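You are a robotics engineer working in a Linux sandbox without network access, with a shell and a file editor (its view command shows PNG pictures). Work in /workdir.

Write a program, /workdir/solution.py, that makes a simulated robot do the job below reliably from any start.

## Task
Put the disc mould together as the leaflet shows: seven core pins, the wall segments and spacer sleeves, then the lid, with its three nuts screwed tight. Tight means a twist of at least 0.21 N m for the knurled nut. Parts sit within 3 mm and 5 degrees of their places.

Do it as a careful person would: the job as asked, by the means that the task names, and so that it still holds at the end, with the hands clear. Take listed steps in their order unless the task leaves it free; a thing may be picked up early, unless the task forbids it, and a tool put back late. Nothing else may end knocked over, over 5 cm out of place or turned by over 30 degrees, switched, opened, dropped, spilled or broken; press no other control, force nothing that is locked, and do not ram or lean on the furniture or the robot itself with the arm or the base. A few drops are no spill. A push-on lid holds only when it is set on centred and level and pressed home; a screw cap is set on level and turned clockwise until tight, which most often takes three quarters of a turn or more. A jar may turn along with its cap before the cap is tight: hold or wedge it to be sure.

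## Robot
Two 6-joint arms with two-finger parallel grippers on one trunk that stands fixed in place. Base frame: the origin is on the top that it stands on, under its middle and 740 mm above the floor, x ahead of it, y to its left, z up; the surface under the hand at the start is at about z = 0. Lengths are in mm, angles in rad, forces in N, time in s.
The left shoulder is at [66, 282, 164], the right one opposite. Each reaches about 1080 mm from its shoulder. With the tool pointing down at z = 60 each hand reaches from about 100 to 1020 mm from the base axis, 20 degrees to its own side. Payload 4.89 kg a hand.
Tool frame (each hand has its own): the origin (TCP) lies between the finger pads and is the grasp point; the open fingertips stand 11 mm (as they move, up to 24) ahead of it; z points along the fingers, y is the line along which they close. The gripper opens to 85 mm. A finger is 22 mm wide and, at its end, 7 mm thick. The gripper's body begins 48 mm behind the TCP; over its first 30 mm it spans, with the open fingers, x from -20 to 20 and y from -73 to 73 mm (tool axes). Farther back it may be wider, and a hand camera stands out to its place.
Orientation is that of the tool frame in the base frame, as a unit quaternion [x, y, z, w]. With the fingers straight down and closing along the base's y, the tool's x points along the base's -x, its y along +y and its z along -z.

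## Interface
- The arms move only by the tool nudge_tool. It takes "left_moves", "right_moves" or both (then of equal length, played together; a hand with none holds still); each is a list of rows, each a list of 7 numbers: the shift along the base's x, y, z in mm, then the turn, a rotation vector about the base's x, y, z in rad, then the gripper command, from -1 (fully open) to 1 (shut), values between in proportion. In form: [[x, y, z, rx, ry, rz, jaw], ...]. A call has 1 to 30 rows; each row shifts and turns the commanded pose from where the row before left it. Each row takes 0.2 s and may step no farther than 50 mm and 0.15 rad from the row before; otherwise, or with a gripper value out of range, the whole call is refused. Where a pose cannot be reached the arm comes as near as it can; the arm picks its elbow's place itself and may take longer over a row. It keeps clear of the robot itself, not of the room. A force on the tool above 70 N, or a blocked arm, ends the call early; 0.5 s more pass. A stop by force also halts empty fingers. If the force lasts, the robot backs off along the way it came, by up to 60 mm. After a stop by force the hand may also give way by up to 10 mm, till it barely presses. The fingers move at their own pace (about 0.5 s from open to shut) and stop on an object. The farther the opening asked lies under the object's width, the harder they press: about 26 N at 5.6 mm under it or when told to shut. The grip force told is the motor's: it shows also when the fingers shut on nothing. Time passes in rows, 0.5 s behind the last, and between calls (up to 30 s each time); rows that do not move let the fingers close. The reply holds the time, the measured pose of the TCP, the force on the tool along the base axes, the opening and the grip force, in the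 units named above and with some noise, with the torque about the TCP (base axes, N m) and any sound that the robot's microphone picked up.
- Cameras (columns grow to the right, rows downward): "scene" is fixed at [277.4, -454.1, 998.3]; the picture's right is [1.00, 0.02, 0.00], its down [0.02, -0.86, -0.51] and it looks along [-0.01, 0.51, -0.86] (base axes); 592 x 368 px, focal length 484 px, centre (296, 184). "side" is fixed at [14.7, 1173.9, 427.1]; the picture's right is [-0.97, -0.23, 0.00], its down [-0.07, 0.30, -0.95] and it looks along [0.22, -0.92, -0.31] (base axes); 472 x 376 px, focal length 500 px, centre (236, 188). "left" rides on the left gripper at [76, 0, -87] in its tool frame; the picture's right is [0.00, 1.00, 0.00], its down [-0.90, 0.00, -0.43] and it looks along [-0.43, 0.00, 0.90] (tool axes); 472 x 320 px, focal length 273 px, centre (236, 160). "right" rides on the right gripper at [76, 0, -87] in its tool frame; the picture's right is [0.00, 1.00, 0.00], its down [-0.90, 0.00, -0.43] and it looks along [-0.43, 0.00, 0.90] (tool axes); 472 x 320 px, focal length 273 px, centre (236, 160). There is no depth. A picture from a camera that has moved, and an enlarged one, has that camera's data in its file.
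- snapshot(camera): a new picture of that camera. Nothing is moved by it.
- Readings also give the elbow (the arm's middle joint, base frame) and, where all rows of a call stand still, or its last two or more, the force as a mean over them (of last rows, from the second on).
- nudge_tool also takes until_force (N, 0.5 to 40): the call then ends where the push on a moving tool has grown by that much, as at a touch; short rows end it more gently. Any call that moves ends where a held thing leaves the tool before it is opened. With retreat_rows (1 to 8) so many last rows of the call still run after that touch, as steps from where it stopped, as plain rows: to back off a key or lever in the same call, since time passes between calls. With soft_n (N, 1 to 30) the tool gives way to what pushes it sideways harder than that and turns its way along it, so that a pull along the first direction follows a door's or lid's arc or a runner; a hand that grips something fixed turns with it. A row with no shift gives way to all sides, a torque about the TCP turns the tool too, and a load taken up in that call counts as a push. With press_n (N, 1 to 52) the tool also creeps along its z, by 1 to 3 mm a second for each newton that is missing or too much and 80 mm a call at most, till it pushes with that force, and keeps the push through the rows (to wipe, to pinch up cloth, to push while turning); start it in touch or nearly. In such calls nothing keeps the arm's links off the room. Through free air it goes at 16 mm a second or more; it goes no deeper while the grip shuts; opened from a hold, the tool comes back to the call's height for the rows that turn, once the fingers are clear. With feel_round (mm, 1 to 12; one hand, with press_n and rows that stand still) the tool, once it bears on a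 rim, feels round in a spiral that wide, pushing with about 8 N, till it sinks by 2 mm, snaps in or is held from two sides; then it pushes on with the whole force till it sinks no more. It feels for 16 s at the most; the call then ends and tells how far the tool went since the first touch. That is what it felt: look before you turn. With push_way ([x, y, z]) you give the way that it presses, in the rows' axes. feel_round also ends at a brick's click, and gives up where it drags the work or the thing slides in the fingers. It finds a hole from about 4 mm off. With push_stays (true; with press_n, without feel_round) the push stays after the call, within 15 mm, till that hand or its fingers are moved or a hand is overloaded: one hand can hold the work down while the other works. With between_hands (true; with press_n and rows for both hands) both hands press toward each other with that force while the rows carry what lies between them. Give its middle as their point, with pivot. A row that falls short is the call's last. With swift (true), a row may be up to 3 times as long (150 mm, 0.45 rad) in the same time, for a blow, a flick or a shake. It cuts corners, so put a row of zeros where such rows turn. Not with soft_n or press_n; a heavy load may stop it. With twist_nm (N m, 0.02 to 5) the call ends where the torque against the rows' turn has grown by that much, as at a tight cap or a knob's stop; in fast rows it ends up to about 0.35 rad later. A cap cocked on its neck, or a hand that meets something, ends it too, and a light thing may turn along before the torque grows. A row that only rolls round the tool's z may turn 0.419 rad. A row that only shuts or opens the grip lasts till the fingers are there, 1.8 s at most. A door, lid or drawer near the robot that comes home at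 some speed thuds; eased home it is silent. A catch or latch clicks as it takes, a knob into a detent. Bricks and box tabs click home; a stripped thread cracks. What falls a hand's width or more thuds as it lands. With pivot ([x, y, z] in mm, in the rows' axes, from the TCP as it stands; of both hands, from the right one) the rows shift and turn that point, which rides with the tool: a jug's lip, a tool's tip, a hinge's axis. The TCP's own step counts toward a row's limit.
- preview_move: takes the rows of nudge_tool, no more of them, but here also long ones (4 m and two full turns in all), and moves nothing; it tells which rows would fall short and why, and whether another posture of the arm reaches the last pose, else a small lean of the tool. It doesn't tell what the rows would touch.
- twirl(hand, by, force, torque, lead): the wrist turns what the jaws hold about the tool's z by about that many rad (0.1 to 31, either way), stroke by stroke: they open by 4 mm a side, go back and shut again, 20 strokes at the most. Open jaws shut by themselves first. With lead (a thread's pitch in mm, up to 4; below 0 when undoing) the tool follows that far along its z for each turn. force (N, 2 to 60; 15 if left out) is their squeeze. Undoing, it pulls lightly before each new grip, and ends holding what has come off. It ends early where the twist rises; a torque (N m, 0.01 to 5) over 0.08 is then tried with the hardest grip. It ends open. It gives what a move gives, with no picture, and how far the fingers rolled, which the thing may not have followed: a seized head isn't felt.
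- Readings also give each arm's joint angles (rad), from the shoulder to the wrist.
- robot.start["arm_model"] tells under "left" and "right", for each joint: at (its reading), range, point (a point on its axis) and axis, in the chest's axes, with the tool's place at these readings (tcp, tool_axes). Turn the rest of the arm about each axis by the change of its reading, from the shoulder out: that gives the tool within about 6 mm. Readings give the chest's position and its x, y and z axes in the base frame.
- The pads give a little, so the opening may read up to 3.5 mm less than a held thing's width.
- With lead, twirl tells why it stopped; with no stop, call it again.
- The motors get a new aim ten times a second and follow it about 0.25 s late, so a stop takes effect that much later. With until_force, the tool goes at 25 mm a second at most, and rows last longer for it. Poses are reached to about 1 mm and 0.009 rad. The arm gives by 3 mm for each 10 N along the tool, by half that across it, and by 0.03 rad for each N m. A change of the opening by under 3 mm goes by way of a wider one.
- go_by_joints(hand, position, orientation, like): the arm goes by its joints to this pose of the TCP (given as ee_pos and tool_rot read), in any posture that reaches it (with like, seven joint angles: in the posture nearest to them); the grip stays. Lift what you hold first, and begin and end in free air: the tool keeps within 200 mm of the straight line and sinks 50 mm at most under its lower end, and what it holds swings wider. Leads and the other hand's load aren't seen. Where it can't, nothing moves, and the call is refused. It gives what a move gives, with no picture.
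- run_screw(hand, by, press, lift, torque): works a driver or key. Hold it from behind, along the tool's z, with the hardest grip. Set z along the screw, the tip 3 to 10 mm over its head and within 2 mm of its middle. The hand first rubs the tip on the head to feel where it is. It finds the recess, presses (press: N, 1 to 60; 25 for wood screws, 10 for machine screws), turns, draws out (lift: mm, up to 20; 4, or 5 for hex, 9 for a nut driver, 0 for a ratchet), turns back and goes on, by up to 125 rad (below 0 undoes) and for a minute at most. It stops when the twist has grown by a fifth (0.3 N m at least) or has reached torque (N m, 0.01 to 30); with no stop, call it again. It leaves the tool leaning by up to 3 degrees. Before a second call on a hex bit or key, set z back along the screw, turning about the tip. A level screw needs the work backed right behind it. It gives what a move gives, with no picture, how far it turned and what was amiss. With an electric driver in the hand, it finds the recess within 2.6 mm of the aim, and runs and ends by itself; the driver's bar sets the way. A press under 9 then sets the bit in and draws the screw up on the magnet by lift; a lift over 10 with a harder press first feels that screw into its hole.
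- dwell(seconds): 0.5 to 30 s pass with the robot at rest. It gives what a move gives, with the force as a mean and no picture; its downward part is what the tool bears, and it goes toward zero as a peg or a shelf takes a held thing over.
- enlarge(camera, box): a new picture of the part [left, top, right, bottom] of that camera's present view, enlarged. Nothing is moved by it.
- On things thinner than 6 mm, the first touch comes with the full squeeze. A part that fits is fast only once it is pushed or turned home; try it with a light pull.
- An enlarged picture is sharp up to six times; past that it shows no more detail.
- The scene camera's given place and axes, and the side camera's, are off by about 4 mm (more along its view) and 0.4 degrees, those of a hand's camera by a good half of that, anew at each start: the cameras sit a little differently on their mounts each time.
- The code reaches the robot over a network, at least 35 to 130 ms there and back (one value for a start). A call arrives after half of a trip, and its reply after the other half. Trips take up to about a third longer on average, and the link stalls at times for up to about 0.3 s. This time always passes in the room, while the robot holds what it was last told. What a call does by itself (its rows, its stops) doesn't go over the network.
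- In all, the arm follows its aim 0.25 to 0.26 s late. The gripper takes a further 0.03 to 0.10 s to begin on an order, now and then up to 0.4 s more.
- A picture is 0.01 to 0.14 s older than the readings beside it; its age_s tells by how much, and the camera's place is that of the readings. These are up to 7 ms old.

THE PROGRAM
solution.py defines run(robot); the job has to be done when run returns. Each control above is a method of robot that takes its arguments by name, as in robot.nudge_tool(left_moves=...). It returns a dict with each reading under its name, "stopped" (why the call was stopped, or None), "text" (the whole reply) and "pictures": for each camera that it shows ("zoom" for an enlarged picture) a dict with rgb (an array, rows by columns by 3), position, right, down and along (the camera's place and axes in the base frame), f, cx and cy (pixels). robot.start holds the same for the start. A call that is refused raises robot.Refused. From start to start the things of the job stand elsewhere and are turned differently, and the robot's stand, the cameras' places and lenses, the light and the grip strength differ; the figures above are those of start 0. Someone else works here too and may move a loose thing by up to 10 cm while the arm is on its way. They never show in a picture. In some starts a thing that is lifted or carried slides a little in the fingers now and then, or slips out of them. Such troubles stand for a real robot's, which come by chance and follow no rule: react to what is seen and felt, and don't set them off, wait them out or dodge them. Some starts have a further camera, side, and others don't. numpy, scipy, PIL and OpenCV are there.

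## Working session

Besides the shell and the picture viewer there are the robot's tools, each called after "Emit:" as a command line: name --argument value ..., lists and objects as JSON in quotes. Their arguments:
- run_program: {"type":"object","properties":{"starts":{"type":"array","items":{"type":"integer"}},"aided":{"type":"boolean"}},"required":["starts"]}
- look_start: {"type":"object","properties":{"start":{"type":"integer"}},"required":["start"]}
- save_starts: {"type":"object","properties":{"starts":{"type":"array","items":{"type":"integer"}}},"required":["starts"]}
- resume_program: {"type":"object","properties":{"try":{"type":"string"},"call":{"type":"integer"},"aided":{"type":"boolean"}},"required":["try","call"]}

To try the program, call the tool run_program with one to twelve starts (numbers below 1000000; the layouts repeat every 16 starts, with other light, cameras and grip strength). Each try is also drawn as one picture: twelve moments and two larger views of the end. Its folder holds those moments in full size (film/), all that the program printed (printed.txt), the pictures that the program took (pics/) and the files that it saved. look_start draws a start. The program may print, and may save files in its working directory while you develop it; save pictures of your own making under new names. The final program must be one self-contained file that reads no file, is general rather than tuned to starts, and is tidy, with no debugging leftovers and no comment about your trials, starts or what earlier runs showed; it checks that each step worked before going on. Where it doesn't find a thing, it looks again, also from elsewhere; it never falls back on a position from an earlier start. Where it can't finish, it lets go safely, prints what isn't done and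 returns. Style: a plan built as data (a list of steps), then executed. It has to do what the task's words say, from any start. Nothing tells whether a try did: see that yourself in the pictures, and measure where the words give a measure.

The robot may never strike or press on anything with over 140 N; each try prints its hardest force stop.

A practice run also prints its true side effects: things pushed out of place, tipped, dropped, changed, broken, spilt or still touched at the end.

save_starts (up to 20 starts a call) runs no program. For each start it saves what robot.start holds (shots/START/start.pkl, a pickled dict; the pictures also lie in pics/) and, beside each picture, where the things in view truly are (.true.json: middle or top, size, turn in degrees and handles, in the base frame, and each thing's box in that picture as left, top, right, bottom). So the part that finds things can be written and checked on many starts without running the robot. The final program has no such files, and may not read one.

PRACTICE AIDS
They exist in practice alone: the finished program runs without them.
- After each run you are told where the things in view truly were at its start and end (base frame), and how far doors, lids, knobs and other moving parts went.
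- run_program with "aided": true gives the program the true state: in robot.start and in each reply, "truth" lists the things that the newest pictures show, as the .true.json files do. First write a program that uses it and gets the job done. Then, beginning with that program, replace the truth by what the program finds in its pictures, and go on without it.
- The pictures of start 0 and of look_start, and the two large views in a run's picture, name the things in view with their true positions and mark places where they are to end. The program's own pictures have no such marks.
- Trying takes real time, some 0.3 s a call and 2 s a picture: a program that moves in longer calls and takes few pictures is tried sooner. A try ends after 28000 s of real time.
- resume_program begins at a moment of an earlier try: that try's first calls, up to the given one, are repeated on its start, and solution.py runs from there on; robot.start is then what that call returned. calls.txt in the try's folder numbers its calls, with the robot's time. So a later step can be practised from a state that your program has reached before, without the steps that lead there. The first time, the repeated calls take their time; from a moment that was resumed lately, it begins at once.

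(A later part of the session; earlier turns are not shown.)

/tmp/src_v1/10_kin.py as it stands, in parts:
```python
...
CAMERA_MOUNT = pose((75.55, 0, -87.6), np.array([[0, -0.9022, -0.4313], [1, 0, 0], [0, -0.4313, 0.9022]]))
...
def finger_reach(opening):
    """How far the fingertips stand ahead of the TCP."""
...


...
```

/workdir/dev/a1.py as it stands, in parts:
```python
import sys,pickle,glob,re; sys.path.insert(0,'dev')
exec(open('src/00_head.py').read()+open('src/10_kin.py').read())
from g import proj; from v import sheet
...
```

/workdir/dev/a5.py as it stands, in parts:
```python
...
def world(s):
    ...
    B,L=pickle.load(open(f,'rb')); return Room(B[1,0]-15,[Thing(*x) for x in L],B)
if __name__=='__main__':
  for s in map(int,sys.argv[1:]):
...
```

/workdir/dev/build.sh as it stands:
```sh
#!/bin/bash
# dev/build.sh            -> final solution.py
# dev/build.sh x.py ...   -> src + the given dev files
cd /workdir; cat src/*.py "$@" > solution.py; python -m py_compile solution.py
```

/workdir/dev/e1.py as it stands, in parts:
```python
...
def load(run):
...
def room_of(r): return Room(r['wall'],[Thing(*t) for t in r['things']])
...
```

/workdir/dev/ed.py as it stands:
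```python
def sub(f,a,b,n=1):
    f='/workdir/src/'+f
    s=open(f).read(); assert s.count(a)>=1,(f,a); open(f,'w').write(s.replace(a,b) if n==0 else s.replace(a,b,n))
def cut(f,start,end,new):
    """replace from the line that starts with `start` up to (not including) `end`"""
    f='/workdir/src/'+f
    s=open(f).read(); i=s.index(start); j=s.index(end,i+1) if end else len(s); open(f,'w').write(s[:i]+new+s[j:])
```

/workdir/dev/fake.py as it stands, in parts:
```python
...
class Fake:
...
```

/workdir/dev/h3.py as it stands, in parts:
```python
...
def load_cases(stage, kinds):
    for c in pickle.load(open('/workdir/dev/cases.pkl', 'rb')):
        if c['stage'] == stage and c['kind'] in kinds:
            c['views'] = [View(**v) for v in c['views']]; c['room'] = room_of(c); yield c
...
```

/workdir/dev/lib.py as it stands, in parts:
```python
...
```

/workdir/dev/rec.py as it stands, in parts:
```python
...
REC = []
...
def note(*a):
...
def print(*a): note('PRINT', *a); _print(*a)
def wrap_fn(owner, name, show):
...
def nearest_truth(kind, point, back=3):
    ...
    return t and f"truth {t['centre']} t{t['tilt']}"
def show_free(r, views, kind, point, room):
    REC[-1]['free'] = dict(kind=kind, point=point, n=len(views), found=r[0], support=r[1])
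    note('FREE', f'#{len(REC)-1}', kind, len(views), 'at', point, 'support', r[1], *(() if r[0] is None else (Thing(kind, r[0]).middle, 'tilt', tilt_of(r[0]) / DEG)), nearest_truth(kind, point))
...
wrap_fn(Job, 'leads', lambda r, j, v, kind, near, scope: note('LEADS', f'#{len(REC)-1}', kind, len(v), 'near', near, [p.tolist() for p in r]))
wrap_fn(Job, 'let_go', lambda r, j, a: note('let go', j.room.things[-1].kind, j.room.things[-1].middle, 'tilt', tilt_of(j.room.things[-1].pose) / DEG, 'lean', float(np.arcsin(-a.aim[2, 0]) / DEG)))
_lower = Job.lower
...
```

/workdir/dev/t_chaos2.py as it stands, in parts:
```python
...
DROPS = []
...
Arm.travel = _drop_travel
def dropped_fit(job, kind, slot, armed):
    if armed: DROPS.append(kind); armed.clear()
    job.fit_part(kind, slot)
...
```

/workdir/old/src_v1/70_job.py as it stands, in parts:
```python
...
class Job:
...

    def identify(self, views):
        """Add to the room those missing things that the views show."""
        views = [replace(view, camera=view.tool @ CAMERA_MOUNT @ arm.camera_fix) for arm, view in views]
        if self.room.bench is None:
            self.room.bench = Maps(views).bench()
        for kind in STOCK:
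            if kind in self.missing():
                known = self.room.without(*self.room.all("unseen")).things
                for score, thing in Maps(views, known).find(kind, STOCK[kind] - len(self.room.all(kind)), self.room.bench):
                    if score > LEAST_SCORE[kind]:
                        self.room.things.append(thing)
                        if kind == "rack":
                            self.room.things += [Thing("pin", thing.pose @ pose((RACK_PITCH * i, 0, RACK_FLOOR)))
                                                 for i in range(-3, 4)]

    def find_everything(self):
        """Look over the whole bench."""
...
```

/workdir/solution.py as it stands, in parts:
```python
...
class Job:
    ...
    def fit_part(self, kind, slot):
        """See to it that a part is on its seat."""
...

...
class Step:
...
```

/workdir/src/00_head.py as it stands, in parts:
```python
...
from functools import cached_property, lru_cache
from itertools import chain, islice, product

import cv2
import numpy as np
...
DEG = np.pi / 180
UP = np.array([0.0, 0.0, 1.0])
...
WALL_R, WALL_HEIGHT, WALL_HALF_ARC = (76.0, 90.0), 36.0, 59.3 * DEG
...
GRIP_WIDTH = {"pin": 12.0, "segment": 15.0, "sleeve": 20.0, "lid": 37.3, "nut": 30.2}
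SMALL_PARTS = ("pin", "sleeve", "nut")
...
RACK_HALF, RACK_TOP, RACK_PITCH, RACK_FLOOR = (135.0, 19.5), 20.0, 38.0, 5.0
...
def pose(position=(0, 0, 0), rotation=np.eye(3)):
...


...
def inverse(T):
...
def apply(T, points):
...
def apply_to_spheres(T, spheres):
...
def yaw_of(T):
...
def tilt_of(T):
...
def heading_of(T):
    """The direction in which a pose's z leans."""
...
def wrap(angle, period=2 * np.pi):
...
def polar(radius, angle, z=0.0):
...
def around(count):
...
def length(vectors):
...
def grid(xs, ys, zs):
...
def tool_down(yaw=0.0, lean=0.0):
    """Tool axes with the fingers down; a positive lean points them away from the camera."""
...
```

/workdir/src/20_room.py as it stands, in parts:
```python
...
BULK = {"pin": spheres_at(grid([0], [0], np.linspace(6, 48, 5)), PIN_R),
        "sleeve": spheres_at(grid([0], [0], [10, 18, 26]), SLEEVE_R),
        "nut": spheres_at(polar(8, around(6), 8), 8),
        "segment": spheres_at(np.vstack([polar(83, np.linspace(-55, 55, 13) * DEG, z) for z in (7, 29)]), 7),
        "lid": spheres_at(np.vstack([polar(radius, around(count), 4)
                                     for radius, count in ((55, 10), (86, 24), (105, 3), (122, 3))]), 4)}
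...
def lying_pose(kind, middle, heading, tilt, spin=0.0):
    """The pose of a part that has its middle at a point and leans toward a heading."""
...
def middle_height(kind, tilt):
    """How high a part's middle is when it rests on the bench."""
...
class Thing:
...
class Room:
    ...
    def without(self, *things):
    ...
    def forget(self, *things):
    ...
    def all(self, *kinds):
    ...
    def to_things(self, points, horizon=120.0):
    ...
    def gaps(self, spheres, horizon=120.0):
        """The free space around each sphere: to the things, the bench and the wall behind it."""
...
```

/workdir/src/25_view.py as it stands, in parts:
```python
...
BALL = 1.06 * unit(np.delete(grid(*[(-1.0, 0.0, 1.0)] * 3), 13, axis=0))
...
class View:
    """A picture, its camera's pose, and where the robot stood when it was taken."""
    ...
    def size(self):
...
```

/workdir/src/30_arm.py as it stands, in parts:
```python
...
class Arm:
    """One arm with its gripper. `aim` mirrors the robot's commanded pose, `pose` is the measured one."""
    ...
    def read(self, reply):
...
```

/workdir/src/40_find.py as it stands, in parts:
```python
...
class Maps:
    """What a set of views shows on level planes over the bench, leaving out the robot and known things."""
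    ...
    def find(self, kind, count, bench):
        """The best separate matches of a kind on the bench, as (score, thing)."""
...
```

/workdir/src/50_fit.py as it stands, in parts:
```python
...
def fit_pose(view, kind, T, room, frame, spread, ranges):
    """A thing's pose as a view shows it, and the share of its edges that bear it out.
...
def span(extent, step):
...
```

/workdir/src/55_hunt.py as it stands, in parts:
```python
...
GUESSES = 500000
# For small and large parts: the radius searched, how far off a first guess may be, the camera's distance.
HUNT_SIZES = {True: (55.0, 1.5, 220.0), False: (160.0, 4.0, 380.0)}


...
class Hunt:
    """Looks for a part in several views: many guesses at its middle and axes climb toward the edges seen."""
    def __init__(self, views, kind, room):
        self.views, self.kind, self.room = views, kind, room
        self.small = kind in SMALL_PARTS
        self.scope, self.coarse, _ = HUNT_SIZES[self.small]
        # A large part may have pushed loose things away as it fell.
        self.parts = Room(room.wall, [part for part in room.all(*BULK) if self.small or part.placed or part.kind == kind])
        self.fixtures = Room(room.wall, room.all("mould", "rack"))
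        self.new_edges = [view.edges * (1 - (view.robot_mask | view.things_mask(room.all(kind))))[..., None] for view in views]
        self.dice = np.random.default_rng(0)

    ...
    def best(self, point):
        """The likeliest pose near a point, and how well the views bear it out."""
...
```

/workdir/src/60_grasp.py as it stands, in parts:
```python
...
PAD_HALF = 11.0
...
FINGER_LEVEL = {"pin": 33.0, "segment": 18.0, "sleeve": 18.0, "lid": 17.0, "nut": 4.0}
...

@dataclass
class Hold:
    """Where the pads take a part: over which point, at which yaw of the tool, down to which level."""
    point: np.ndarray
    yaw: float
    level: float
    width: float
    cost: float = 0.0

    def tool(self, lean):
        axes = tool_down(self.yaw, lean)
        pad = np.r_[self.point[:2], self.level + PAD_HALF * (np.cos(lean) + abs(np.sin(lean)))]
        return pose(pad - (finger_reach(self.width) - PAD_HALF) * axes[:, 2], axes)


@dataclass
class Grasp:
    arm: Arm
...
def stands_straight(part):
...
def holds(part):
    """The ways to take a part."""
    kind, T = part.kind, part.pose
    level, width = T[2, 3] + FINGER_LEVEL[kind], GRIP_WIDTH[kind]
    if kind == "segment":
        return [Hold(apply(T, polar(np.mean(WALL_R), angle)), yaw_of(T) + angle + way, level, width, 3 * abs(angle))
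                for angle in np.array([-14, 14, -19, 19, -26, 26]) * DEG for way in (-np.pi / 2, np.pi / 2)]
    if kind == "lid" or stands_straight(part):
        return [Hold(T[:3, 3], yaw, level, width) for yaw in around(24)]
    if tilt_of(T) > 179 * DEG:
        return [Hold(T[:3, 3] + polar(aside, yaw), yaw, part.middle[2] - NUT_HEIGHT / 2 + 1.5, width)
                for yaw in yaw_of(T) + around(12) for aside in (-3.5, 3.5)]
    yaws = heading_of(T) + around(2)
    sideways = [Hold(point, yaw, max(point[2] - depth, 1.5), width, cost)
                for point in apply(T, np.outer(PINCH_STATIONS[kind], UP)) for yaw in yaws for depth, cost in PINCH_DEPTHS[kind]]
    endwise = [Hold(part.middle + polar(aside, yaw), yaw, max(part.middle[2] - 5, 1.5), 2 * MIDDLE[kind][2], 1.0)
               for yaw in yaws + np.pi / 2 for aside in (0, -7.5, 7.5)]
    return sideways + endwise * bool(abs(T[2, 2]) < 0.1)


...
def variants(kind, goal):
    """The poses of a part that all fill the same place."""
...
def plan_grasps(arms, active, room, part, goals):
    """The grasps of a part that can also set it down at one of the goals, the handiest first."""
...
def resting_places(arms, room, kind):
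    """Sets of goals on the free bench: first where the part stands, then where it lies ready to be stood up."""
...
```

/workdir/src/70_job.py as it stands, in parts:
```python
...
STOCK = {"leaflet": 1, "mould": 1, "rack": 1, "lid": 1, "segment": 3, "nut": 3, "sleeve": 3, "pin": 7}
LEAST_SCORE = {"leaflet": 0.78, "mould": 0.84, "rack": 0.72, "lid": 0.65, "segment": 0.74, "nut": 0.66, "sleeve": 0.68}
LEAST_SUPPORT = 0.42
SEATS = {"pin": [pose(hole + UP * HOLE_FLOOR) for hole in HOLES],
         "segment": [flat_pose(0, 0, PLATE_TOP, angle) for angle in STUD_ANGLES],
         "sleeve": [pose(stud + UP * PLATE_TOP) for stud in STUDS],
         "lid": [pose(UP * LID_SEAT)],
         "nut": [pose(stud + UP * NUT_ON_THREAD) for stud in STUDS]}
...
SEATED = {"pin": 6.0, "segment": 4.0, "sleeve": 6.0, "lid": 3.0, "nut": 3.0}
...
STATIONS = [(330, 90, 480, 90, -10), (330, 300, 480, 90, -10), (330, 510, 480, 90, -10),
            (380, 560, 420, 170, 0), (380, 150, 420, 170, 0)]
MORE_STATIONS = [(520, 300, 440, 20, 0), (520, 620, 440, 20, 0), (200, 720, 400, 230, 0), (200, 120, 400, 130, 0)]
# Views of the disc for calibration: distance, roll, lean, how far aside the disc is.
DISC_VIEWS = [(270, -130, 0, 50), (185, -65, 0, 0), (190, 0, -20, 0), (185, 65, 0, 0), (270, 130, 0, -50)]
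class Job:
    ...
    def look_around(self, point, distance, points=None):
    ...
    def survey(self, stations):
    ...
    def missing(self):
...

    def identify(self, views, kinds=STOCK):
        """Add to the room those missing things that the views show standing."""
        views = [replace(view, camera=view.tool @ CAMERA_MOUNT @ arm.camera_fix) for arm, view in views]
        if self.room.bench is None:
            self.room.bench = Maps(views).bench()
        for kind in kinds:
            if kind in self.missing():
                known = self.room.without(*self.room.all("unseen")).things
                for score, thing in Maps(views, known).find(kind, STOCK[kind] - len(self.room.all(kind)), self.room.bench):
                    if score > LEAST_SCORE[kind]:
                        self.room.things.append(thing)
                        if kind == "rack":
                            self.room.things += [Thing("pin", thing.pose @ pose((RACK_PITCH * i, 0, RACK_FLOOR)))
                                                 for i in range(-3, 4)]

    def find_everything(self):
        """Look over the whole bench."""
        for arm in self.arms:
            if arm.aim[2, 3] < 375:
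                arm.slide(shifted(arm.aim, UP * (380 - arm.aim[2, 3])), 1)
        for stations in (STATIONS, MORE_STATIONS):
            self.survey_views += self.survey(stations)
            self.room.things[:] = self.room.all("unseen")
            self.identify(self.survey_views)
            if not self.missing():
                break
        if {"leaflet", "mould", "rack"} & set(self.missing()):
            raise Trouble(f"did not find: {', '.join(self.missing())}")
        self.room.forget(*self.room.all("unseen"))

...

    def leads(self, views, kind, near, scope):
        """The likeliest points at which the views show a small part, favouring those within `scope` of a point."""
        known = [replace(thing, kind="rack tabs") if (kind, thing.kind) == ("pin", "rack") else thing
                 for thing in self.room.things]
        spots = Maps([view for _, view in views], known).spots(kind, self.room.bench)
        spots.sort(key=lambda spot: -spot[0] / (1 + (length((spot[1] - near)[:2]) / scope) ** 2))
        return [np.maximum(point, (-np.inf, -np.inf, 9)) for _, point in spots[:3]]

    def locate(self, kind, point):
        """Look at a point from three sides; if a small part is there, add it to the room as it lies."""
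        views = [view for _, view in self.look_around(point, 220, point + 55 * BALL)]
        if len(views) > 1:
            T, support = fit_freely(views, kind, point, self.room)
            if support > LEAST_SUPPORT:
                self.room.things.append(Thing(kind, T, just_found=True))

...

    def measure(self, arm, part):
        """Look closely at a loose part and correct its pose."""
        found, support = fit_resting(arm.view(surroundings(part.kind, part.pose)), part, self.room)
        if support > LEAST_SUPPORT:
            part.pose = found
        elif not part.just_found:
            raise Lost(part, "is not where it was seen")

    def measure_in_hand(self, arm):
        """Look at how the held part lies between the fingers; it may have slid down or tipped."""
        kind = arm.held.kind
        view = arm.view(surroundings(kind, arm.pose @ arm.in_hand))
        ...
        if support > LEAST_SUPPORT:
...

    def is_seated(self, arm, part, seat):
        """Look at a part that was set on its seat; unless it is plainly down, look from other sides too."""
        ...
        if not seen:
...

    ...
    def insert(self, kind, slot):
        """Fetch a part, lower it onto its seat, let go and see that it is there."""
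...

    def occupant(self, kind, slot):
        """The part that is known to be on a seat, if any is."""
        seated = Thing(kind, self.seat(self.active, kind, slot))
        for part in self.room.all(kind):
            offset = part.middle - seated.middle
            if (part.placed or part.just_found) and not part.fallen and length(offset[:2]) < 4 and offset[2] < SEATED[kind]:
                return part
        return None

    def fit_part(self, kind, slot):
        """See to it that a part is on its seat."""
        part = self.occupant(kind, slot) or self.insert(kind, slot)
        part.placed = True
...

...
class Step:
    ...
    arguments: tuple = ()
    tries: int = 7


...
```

```bash
cd /workdir/dev; cat > /tmp/w1.py <<'EOF'
import sys; sys.path.insert(0,'/workdir/dev')
from ed import *
cut('70_job.py','    def leads(self, views','    def measure(self, arm','''    def spots(self, views, kind, near, scope):
        """The likeliest points at which wide views show a part, favouring those within `scope` of a point."""
        known = [replace(thing, kind="rack tabs") if (kind, thing.kind) == ("pin", "rack") else thing
                 for thing in self.room.things]
        maps = Maps([view for _, view in views], known)
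        if not views:
            return []
        if kind in SMALL_PARTS:
            spots = [(score, point) for score, point in maps.spots(kind, self.room.bench)
                     if point[2] < 40 or self.room.to_things(point[None])[0] < 50]
        else:
            spots = [(score, thing.middle) for score, thing in maps.find(kind, 3, self.room.bench)]
        spots.sort(key=lambda spot: -spot[0] / (1 + (length((spot[1] - near)[:2]) / scope) ** 2))
        return [point for _, point in spots[:3]]

    def leads(self, kind, near):
        """Points to look at closely for a missing part: where it was last, what stands out around there,
        what stands out on the whole bench, and the mould and rack, on which it would not stand out."""
        yield near
        yield from self.spots(self.look_around(np.r_[near[:2], 10], 380), kind, near, 100)
        yield from self.spots(self.survey(STATIONS + MORE_STATIONS), kind, near, 600)
        nooks = [apply(thing.pose, nook) for thing in self.room.all(*NOOKS) for nook in NOOKS[thing.kind]]
        yield from sorted(nooks, key=lambda nook: length(nook - near))

    def search(self, kind, near):
        """Follow the leads until a missing part is found, and add it to the room as it lies."""
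        small, tried = kind in SMALL_PARTS, []
        scope, _, distance = HUNT_SIZES[small]
        for lead in self.leads(kind, near):
            point = np.r_[lead[:2], 25]
            if all(length(point - other) > scope / 3 for other in tried):
                tried.append(point)
                views = [view for _, view in self.look_around(point, distance, point + scope * BALL if small else None)]
                T, support = Hunt(views, kind, self.room).best(point) if len(views) > 1 else (None, 0)
                if support > HUNT_SUPPORT:
                    self.room.things.append(Thing(kind, T, just_found=True))
                    return

''')
sub('70_job.py','''        maps = Maps([view for _, view in views], known)
        if not views:
            return []
''','''        maps = Maps([view for _, view in views], known)
''')
sub('70_job.py','''        known = [replace(thing, kind="rack tabs")''','''        if not views:
            return []
        known = [replace(thing, kind="rack tabs")''')
sub('70_job.py','def identify(self, views, kinds=STOCK):','def identify(self, views):')
cut('70_job.py','        for kind in kinds:','    def find_everything','''        for kind in STOCK:
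            if kind in self.missing() and kind != "pin":
                known = self.room.without(*self.room.all("unseen")).things
                for score, thing in Maps(views, known).find(kind, STOCK[kind] - len(self.room.all(kind)), self.room.bench):
                    if score > LEAST_SCORE[kind]:
                        self.room.things.append(thing)
                        if kind == "rack":
                            self.room.things += [Thing("pin", thing.pose @ pose((RACK_PITCH * i, 0, RACK_FLOOR)))
                                                 for i in range(-3, 4)]

''')
sub('70_job.py','LEAST_SUPPORT = 0.42\n','LEAST_SUPPORT, HUNT_SUPPORT = 0.42, 0.45\n')
sub('70_job.py','# Views of the disc','NOOKS = {"mould": [np.zeros(3), *polar(90, around(6))], "rack": grid([-95, 0, 95], [0], [0])}\n# Views of the disc')
cut('70_job.py','    def occupant','    def fit_part','''    def occupant(self, kind, slot):
        """The part that is known to be on a seat, if any is."""
        points = BULK[kind][:, :3]
        for part, seat in product(self.room.all(kind), variants(kind, self.seat(self.active, kind, slot))):
            offsets = apply(part.pose, points) - apply(seat, points)
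            aside = length(offsets[:, :2]).max()
            if (part.placed and aside < 10 or part.just_found and aside < (3.5 if kind in SMALL_PARTS else 1.5)) \\
                    and offsets[:, 2].max() < SEATED[kind]:
                return part
        return None

''')
cut('60_grasp.py','@dataclass\nclass Hold','@dataclass\nclass Grasp','''@dataclass
class Hold:
    """Where the pads take a part: over which point, at which yaw of the tool, down to which level."""
    point: np.ndarray
    yaw: float
    level: float
    width: float
    cost: float = 0.0
    frame: np.ndarray = field(default_factory=pose)

    def tool(self, lean):
        axes = tool_down(self.yaw, lean)
        pad = np.r_[self.point[:2], self.level + PAD_HALF * (np.cos(lean) + abs(np.sin(lean)))]
        return self.frame @ pose(pad - (finger_reach(self.width) - PAD_HALF) * axes[:, 2], axes)


''')
cut('60_grasp.py','    level, width = T[2, 3]','    if tilt_of(T) > 179','''    level, width = FINGER_LEVEL[kind], GRIP_WIDTH[kind]
    if kind == "segment":
        return [Hold(polar(np.mean(WALL_R), angle), angle + way, level, width, 3 * abs(angle), T)
                for angle in np.array([-14, 14, -19, 19, -26, 26]) * DEG for way in (-np.pi / 2, np.pi / 2)]
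    if kind == "lid" or stands_straight(part):
        return [Hold(np.zeros(3), yaw, level, width, frame=T) for yaw in around(24)]
''')
sub('70_job.py','tries: int = 7','tries: int = 10')
EOF
python /tmp/w1.py
python - <<'EOF'
s=open('/workdir/dev/rec.py').read()
i=s.index('def show_free'); j=s.index("wrap_fn(Job, 'let_go'")
s=s[:i]+'''def show_free(r, hunt, point):
    kind, views = hunt.kind, hunt.views
    REC[-1]['free'] = dict(kind=kind, point=point, n=len(views), found=r[0], support=r[1])
    note('HUNT', f'#{len(REC)-1}', kind, len(views), 'at', point, 'support', r[1], *(() if r[0] is None else (Thing(kind, r[0]).middle, 'tilt', tilt_of(r[0]) / DEG)), nearest_truth(kind, point))
wrap_fn(Hunt, 'best', show_free)
wrap_fn(Job, 'spots', lambda r, j, v, kind, near, scope: note('LEADS', f'#{len(REC)-1}', kind, len(v), 'near', near, [p.round().tolist() for p in r]))
'''+s[j:]
open('/workdir/dev/rec.py','w').write(s)
EOF
cat > f1.py <<'EOF'
# regression: redo recorded single-view fits with the present code
from e1 import *
import collections
out=collections.defaultdict(list)
for run in sys.argv[1:]:
    for i,r in enumerate(load(run)):
        for f in r.get('fits',[]):
            if f['kind']=='mould': continue
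            v=View(**r['view']); room=room_of(r); k=f['kind']
            fn=[x for x in r['fn'] if x in('measure','measure_in_hand','is_seated')][0]
            me=[t for t in room.all(k) if length(t.pose[:3,3]-f['T'][:3,3])<12 and length(t.middle-Thing(k,f['T']).middle)<12] if fn!='measure_in_hand' else []
            room=room.without(*me); sp=f['spread']
            if fn=='measure':
                turns=k in('segment','lid') or tilt_of(f['T'])>.35; rg=(span(12,1),span(12,1),0,0,0,span(5*DEG*turns,DEG))
            elif fn=='measure_in_hand': rg=(span(4,1),0,span(8,1)+5,0,span(6*DEG,2*DEG),span(2*sp[5],DEG))
            else: rg=(span(1,1),span(1,1),span(14,1)+10,0,0,0)
            T,s=fit_pose(v,k,f['T'],room,f['frame'],sp,rg)
            d=length(Thing(k,T).middle-Thing(k,f['found']).middle)
            out[fn,k].append((f['support'],s,d,T[2,3]-f['T'][2,3],run,i))
pickle.dump(dict(out),open(f'/tmp/f1_{sys.argv[1]}.pkl','wb'))
EOF
export OMP_NUM_THREADS=1; (python f1.py 015_start32 015_start33 015_start34 015_start35 015_start37 015_start39 &  python f1.py 015_start41 015_start42 015_start43 015_start44 015_start46 015_start47; wait)
python - <<'EOF'
import pickle,glob,numpy as np,collections
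o=collections.defaultdict(list)
for f in glob.glob('/tmp/f1_*.pkl'):
    for k,v in pickle.load(open(f,'rb')).items(): o[k]+=v
np.set_printoptions(precision=2,suppress=True,linewidth=200)
for k in sorted(o):
    a=np.array([x[:4] for x in o[k]]); ok=a[:,0]>.42
    print(k,len(a),'old',np.percentile(a[ok,0],[0,10,50]),'new',np.percentile(a[ok,1],[0,10,50]),'d',np.percentile(a[ok,2],[50,90,100]),'dz',np.percentile(a[ok,3],[0,100]),'rejected old/new',a[~ok,0],a[~ok,1])
EOF
```

```text
Traceback (most recent call last):
  File "/workdir/dev/f1.py", line 10, in <module>
    fn=[x for x in r['fn'] if x in('measure','measure_in_hand','is_seated')][0]
       ~~~~~~~~~~~~~~~~~~~~~~~~~~~~~~~~~~~~~~~~~~~~~~~~~~~~~~~~~~~~~~~~~~~~~^^^
IndexError: list index out of range
Traceback (most recent call last):
  File "/workdir/dev/f1.py", line 10, in <module>
    fn=[x for x in r['fn'] if x in('measure','measure_in_hand','is_seated')][0]
       ~~~~~~~~~~~~~~~~~~~~~~~~~~~~~~~~~~~~~~~~~~~~~~~~~~~~~~~~~~~~~~~~~~~~~^^^
IndexError: list index out of range
```

```bash
cd /workdir/dev; python - <<'EOF'
from e1 import *
import collections
print(collections.Counter((tuple(r['fn']),len(r.get('fits',[]))) for r in load('015_start32')))
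EOF
grep ' fit ' ../runs/015_start32/log.txt | awk '{print $5}' | sort | uniq -c
```

```text
Counter({(('measure', 'pick', 'g'), 1): 17, (('measure_in_hand', 'insert', 'fit_part'), 1): 17, (('height_over', 'insert', 'fit_part'), 1): 17, (('tour', 'survey', 'find_everything'), 0): 10, (('calibrate', 'carry_out', 'carry_out'), 0): 8, (('tighten', 'carry_out', 'carry_out'), 0): 5, (('height_over', 'tighten', 'carry_out'), 1): 5, (('calibrate', 'carry_out', 'carry_out'), 5): 2})
     17 fit_resting
     22 height_over
      1 lid
     17 measure_in_hand
      7 pin
      3 segment
      3 sleeve
```

```bash
cd /workdir/dev; sed -i "s/if x in('measure','measure_in_hand','is_seated')/if x in('measure','measure_in_hand','is_seated','height_over')/" f1.py
export OMP_NUM_THREADS=1; (python f1.py 015_start32 015_start33 015_start34 015_start35 015_start37 015_start39 &  python f1.py 015_start41 015_start42 015_start43 015_start44 015_start46 015_start47; wait)
cat > f2.py <<'EOF'
import pickle,glob,numpy as np,collections
o=collections.defaultdict(list)
for f in glob.glob('/tmp/f1_*.pkl'):
    for k,v in pickle.load(open(f,'rb')).items(): o[k]+=v
np.set_printoptions(precision=2,suppress=True,linewidth=200)
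for k in sorted(o):
    a=np.array([x[:4] for x in o[k]]); ok=a[:,0]>.42
    print(k,len(a),'old',np.percentile(a[ok,0],[0,10,50]),'new',np.percentile(a[ok,1],[0,10,50]),'d',np.percentile(a[ok,2],[50,90,100]),'dz',np.percentile(a[ok,3],[0,100]),'rej',a[~ok,0],a[~ok,1])
EOF
python f2.py
```

```text
('height_over', 'lid') 12 old [0.81 0.85 0.87] new [0.82 0.87 0.87] d [0.02 0.04 0.04] dz [-0.48  0.32] rej [] []
('height_over', 'nut') 74 old [0.6  0.84 0.87] new [0.59 0.85 0.88] d [0.09 0.27 1.8 ] dz [-4.59  2.79] rej [] []
('height_over', 'pin') 84 old [0.71 0.8  0.84] new [0.72 0.8  0.84] d [0.01 0.05 1.54] dz [-4.72  2.45] rej [] []
('height_over', 'segment') 36 old [0.71 0.81 0.9 ] new [0.71 0.81 0.9 ] d [0.01 0.09 0.12] dz [-1.93  2.82] rej [] []
('height_over', 'sleeve') 37 old [0.79 0.82 0.91] new [0.79 0.82 0.91] d [0.05 0.12 0.27] dz [-1.58  2.99] rej [0.27] [0.29]
('measure', 'lid') 12 old [0.49 0.58 0.75] new [0.51 0.59 0.79] d [0.01 0.01 0.02] dz [0. 0.] rej [] []
('measure', 'nut') 37 old [0.75 0.78 0.83] new [0.75 0.79 0.84] d [0.02 0.07 0.09] dz [0. 0.] rej [] []
('measure', 'pin') 88 old [0.49 0.8  0.84] new [0.49 0.81 0.85] d [0.01 0.05 1.31] dz [0. 0.] rej [] []
('measure', 'segment') 42 old [0.69 0.77 0.92] new [0.69 0.76 0.91] d [0.01 0.04 0.22] dz [-0.  0.] rej [] []
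('measure', 'sleeve') 49 old [0.8  0.87 0.92] new [0.81 0.88 0.92] d [0.01 0.02 0.04] dz [0. 0.] rej [] []
('measure_in_hand', 'lid') 12 old [0.66 0.71 0.77] new [0.67 0.71 0.78] d [0.01 0.07 0.07] dz [-1.25 -0.07] rej [] []
('measure_in_hand', 'nut') 36 old [0.82 0.83 0.87] new [0.82 0.83 0.88] d [0.04 0.11 0.27] dz [-1.34  0.96] rej [] []
('measure_in_hand', 'pin') 84 old [0.75 0.79 0.84] new [0.75 0.8  0.84] d [0.01 0.02 0.13] dz [-2.94  1.08] rej [] []
('measure_in_hand', 'segment') 36 old [0.58 0.68 0.8 ] new [0.59 0.69 0.8 ] d [0.08 0.93 1.89] dz [-2.16  1.23] rej [] []
('measure_in_hand', 'sleeve') 36 old [0.59 0.64 0.75] new [0.6  0.65 0.76] d [0.01 0.01 0.03] dz [-1.45  0.44] rej [] []
```

```bash
cd /workdir/dev; python - <<'EOF'
from ed import *
sub('70_job.py','LEAST_SUPPORT, HUNT_SUPPORT = 0.42, 0.45\n','# The share of its edges that must bear out a part: near a known pose, found anew, on its seat.\nLEAST_SUPPORT, HUNT_SUPPORT, SEATED_SUPPORT = 0.42, 0.45, 0.6\n')
sub('70_job.py','''            if support > LEAST_SUPPORT:
                seen.append''','''            if support > SEATED_SUPPORT:
                seen.append''')
EOF
cat > g1.py <<'EOF'
# offline: can parts that fell on the mould be taken?
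import os; os.chdir('/workdir')
from a5 import *
rng=np.random.default_rng(int(sys.argv[1])); N=int(sys.argv[2])
def scene(s,kind):
    room=world(s); f=Fake(s); L,R=Arm(f,'left',room),Arm(f,'right',room); L.other,R.other=R,L; M=room.all('mould')[0].pose
    order=['pin','segment','sleeve','lid','nut']; slot=rng.integers(STOCK[kind])
    for k in order[:order.index(kind)+1]:
        for i,p in enumerate(room.all(k)):
            if k!=kind or i<slot: p.pose=M@SEATS[k][i]; p.placed=True
    return room,L,R,M,room.all(kind)[slot],slot
def fallen_pose(room,M,part):
    kind=part.kind; others=room.without(part); mould=room.all('mould')[0]
    while True:
        c=apply(M,polar(160*np.sqrt(rng.random()),rng.uniform(0,6.28))); h=rng.uniform(0,6.28)
        tilt={'pin':[0,90,90,90],'sleeve':[0,0,90],'nut':[0,0,180]}[kind]; tilt=rng.choice(tilt)*DEG
        for floor in rng.permutation([0,14,26.3,56]):
            c[2]=floor+middle_height(kind,tilt); T=lying_pose(kind,c,h,tilt)
            under=np.r_[c[:2],floor-1]
            if (floor==0 or others.to_things(under[None])[0]<0) and others.gaps(apply_to_spheres(T,BULK[kind])).min()>-.3 and others.to_things(c[None]+UP*np.arange(5,60,3)[:,None]).min()>0: return T,floor
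if __name__=='__main__':
  for n in range(N):
    for kind in sys.argv[3].split(','):
        s=rng.choice([0,1,2,3,5,7,9,10,11,12,14,15]); room,L,R,M,part,slot=scene(s,kind); part.pose,floor=fallen_pose(room,M,part); t0=time.time()
        sets=resting_places((L,R),room.without(part),kind) if part.fallen else chain([variants(kind,M@SEATS[kind][slot])],resting_places((L,R),room.without(part),kind))
        for k,goals in enumerate(sets):
            g=next(plan_grasps((L,R),R,room,part,goals),None)
            if g: break
        m=apply(inverse(M),part.middle)
        print(kind,'ok' if g else 'NONE',f't{tilt_of(part.pose)/DEG:.0f} floor{floor:.0f} slot{slot} R{np.hypot(*m[:2]):.0f} a{wrap(np.arctan2(m[1],m[0]),120*DEG)/DEG:.0f} h{wrap(heading_of(part.pose)-np.arctan2(m[1],m[0])-yaw_of(M),np.pi)/DEG:.0f} gap{room.without(part,*room.all("mould")).gaps(apply_to_spheres(part.pose,BULK[kind])).min():.1f} set{k} {time.time()-t0:.0f}s',flush=True)
EOF
export OMP_NUM_THREADS=1; timeout 500 python g1.py 1 30 pin,sleeve,nut > /tmp/g1a.txt & timeout 500 python g1.py 2 30 pin,sleeve,nut > /tmp/g1b.txt; wait; cat /tmp/g1?.txt | awk '{print $1,$3,$4,$2}' | sort | uniq -c; grep -h NONE /tmp/g1?.txt | sort; cat /tmp/g1?.txt | awk '{print $NF}' | sort -n | tail -3
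```

```text
      9 nut t0 floor0 ok
      4 nut t0 floor14 ok
     18 nut t0 floor56 ok
      1 nut t180 floor0 NONE
     10 nut t180 floor0 ok
      5 nut t180 floor14 ok
     13 nut t180 floor56 ok
      7 pin t0 floor0 ok
      7 pin t0 floor14 ok
      6 pin t0 floor26 ok
     15 pin t90 floor0 ok
      1 pin t90 floor14 NONE
      8 pin t90 floor14 ok
     16 pin t90 floor26 ok
     21 sleeve t0 floor0 ok
     17 sleeve t0 floor14 ok
      9 sleeve t0 floor26 ok
      5 sleeve t90 floor0 ok
      5 sleeve t90 floor14 ok
      3 sleeve t90 floor26 NONE
nut NONE t180 floor0 slot1 R154 a42 h45 gap-0.1 set3 22s
pin NONE t90 floor14 slot6 R111 a19 h82 gap14.1 set3 28s
sleeve NONE t90 floor26 slot2 R46 a-7 h-34 gap3.2 set3 27s
sleeve NONE t90 floor26 slot2 R46 a-8 h-21 gap2.1 set3 26s
sleeve NONE t90 floor26 slot2 R58 a-58 h-80 gap6.0 set3 22s
26s
27s
28s
```

```bash
cd /workdir/dev; python - <<'EOF'
s=open('t_chaos2.py').read()
s=s[:s.index('def dropped_fit')]+'''CHOSEN = []
def choose(job):
    seed = int(abs(job.robot.start['right_contact_force'][0] * 1e3 + job.room.wall * 77)); random.seed(seed)
    CHOSEN.extend((k, random.randrange(STOCK[k])) for k in ('pin', 'segment', 'sleeve', 'lid', 'nut'))
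    CHOSEN.append(random.choice([('pin', 6), ('segment', 2), ('sleeve', 2)]))
    note('CHOSEN', CHOSEN)
def maybe(job, kind, slot):
    if (kind, slot) in CHOSEN: CHOSEN.remove((kind, slot)); DROPS.append(kind)
    job.fit_part(kind, slot)
PLAN = PLAN[:2] + [Step('choose', choose)] + [Step(s.aim, maybe, s.arguments, 5) if s.action is Job.fit_part else s for s in PLAN[2:]]
'''
open('t_chaos3.py','w').write(s)
EOF
cd /workdir; dev/build.sh dev/rec.py dev/t_chaos3.py; python -m pyflakes solution.py 2>&1 | head; cat dev/fake.py | head -70
```

```text
python3.13: No module named pyflakes
# kinematic stand-in for the robot, to check planning code offline
from lib import *
class Fake:
    class Refused(Exception): pass
    def __init__(s,n):
        s.start=pickle.load(open(f'/workdir/shots/{n}/start.pkl','rb')); s.r=dict(s.start); s.t=0
        s.T={h:pose(s.r[h+'_ee_pos'],Rotation.from_quat(s.r[h+'_tool_rot']).as_matrix()) for h in('left','right')}
    def nudge_tool(s,**k):
        for h in s.T:
            rows=k.get(h+'_moves')
            if rows is None: continue
            assert 1<=len(rows)<=30
            for r in rows:
                assert length(np.array(r[:3]))<=50 and length(np.array(r[3:6]))<=.15,r
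                s.T[h]=pose(s.T[h][:3,3]+r[:3],turn(r[3:6])@s.T[h][:3,:3])
            s.t+=.5+.2*len(rows); s.r[h+'_ee_pos']=s.T[h][:3,3]; s.r[h+'_tool_rot']=Rotation.from_matrix(s.T[h][:3,:3]).as_quat()
        return dict(s.r,stopped=None,time=s.t)
    def snapshot(s,camera): return s.start
    def preview_move(s,**k): return {'text':'every row is in reach'}
if __name__=='__main__':
    exec(open(sys.argv[1]).read()); note=lambda *a:None
    for n in range(16):
        f=Fake(n); t=time.time()
        try: run(f)
        except Trouble as e: print(e)
        print(n,round(f.t),round(time.time()-t,1),end=' | ')
```

```bash
cd /workdir; cat > dev/g2.py <<'EOF'
import os; os.chdir('/workdir')
from a5 import *
kind=sys.argv[1]
f=Fake(0)
def pic(arm):
    T=f.T[arm]@CAMERA_MOUNT; p=dict(f.start['pictures'][arm]); p.update(position=T[:3,3],right=T[:3,0],down=T[:3,1],along=T[:3,2]); return p
f.snapshot=lambda camera:{'pictures':{camera:pic(camera)}}
f.enlarge=lambda camera,box:{'pictures':{'zoom':pic(camera)}}
job=Job(f); w=world(0); job.room.things[:]=w.things; job.room.bench=w.bench; job.room.wall=w.wall
job.mould_poses={a:w.all('mould')[0].pose for a in job.arms}
part=job.room.all(kind)[0]; job.room.forget(part)
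_b=Hunt.best
def best(h,p):
    t=time.time(); r=_b(h,p); print(len(h.views),p,round(r[1],2),round(time.time()-t),'s; sim',round(f.t),flush=True); return r
Hunt.best=best
job.search(kind,part.middle)
for k in SEATS:
    p=job.room.all(k)[0]; p.pose=job.seat(job.active,k,0); p.just_found=True; print(k,job.occupant(k,0) is p, k=='lid' or job.occupant(k,1))
EOF
export OMP_NUM_THREADS=1; cd dev; (timeout 500 python g2.py sleeve > /tmp/a.txt 2>&1 & timeout 500 python g2.py segment > /tmp/b.txt 2>&1; wait); cat /tmp/a.txt /tmp/b.txt
```

```text
3 [ 401. -186.   25.] 0.18 12 s; sim 22
3 [ 303. -165.   25.] 0.22 10 s; sim 58
3 [435. -63.  25.] 0.18 12 s; sim 76
3 [ 468. -120.   25.] 0.21 10 s; sim 93
3 [120. 867.  25.] 0.32 12 s; sim 220
3 [162. 831.  25.] 0.32 21 s; sim 238
3 [ 255. -194.   25.] 0.39 19 s; sim 258
3 [255. -99.  25.] 0.36 25 s; sim 276
3 [255.  -4.  25.] 0.38 22 s; sim 294
3 [426.   120.06  25.  ] 0.4 23 s; sim 313
3 [336.   120.06  25.  ] 0.4 23 s; sim 330
3 [381. 198.  25.] 0.4 21 s; sim 348
3 [471. 198.  25.] 0.41 23 s; sim 366
3 [291. 198.  25.] 0.4 22 s; sim 384
3 [426.   275.94  25.  ] 0.4 26 s; sim 402
3 [336.   275.94  25.  ] 0.41 24 s; sim 420
pin True None
segment True None
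sleeve True None
lid True True
nut True None
3 [ 541.8  -150.67   25.  ] 0.33 9 s; sim 22
3 [656.79 -44.39  25.  ] 0.31 8 s; sim 56
3 [ 654.5  -468.12   25.  ] 0.33 8 s; sim 73
3 [ 69.76 281.18  25.  ] 0.45 9 s; sim 205
pin True None
segment True None
sleeve True None
lid True True
nut True None
```

```bash
cd /workdir/dev; python - <<'EOF'
from ed import *
sub('55_hunt.py','''# For small and large parts: the radius searched, how far off a first guess may be, the camera's distance.
HUNT_SIZES = {True: (55.0, 1.5, 220.0), False: (160.0, 4.0, 380.0)}
''','''

class HuntSize(NamedTuple):
    scope: float     # the radius that is searched
    coarse: float    # how far off a first guess may be
    distance: float  # from the camera
    support: float   # a find needs this much


def hunt_size(kind):
    return HuntSize(55.0, 1.5, 220.0, 0.45) if kind in SMALL_PARTS else HuntSize(160.0, 4.0, 380.0, 0.53)
''')
sub('55_hunt.py','self.scope, self.coarse, _ = HUNT_SIZES[self.small]','self.scope, self.coarse = hunt_size(kind)[:2]')
sub('00_head.py','from itertools import chain, islice, product\n','from itertools import chain, islice, product\nfrom typing import NamedTuple\n')
cut('70_job.py','        small, tried = kind in','    def measure(self','''        size, tried = hunt_size(kind), []
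        for lead in self.leads(kind, near):
            point = np.r_[lead[:2], 25]
            if all(length(point - other) > size.scope / 3 for other in tried):
                tried.append(point)
                region = point + size.scope * BALL if kind in SMALL_PARTS else None
                views = [view for _, view in self.look_around(point, size.distance, region)]
                T, support = Hunt(views, kind, self.room).best(point) if len(views) > 1 else (None, 0)
                if support > size.support:
                    self.room.things.append(Thing(kind, T, just_found=True))
                    return

''')
sub('70_job.py','''# The share of its edges that must bear out a part: near a known pose, found anew, on its seat.
LEAST_SUPPORT, HUNT_SUPPORT, SEATED_SUPPORT = 0.42, 0.45, 0.6''','''# The share of its edges that must bear out a part near a known pose, and one on its seat.
LEAST_SUPPORT, SEATED_SUPPORT = 0.42, 0.6''')
EOF
cd /workdir; dev/build.sh dev/rec.py dev/t_chaos3.py; cd dev; OMP_NUM_THREADS=1 timeout 100 python g2.py segment | head -2
```

```text
3 [ 541.8  -150.67   25.  ] 0.33 21 s; sim 22
3 [656.79 -44.39  25.  ] 0.31 19 s; sim 56
Traceback (most recent call last):
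  File "/workdir/dev/g2.py", line 16, in <module>
    job.search(kind,part.middle)
    ~~~~~~~~~~^^^^^^^^^^^^^^^^^^
  File "<string>", line 1684, in search
  File "/workdir/dev/g2.py", line 14, in best
    t=time.time(); r=_b(h,p); print(len(h.views),p,round(r[1],2),round(time.time()-t),'s; sim',round(f.t),flush=True); return r
                              ~~~~~^^^^^^^^^^^^^^^^^^^^^^^^^^^^^^^^^^^^^^^^^^^^^^^^^^^^^^^^^^^^^^^^^^^^^^^^^^^^^^^^^^
BrokenPipeError: [Errno 32] Broken pipe
Exception ignored on flushing sys.stdout:
BrokenPipeError: [Errno 32] Broken pipe
```

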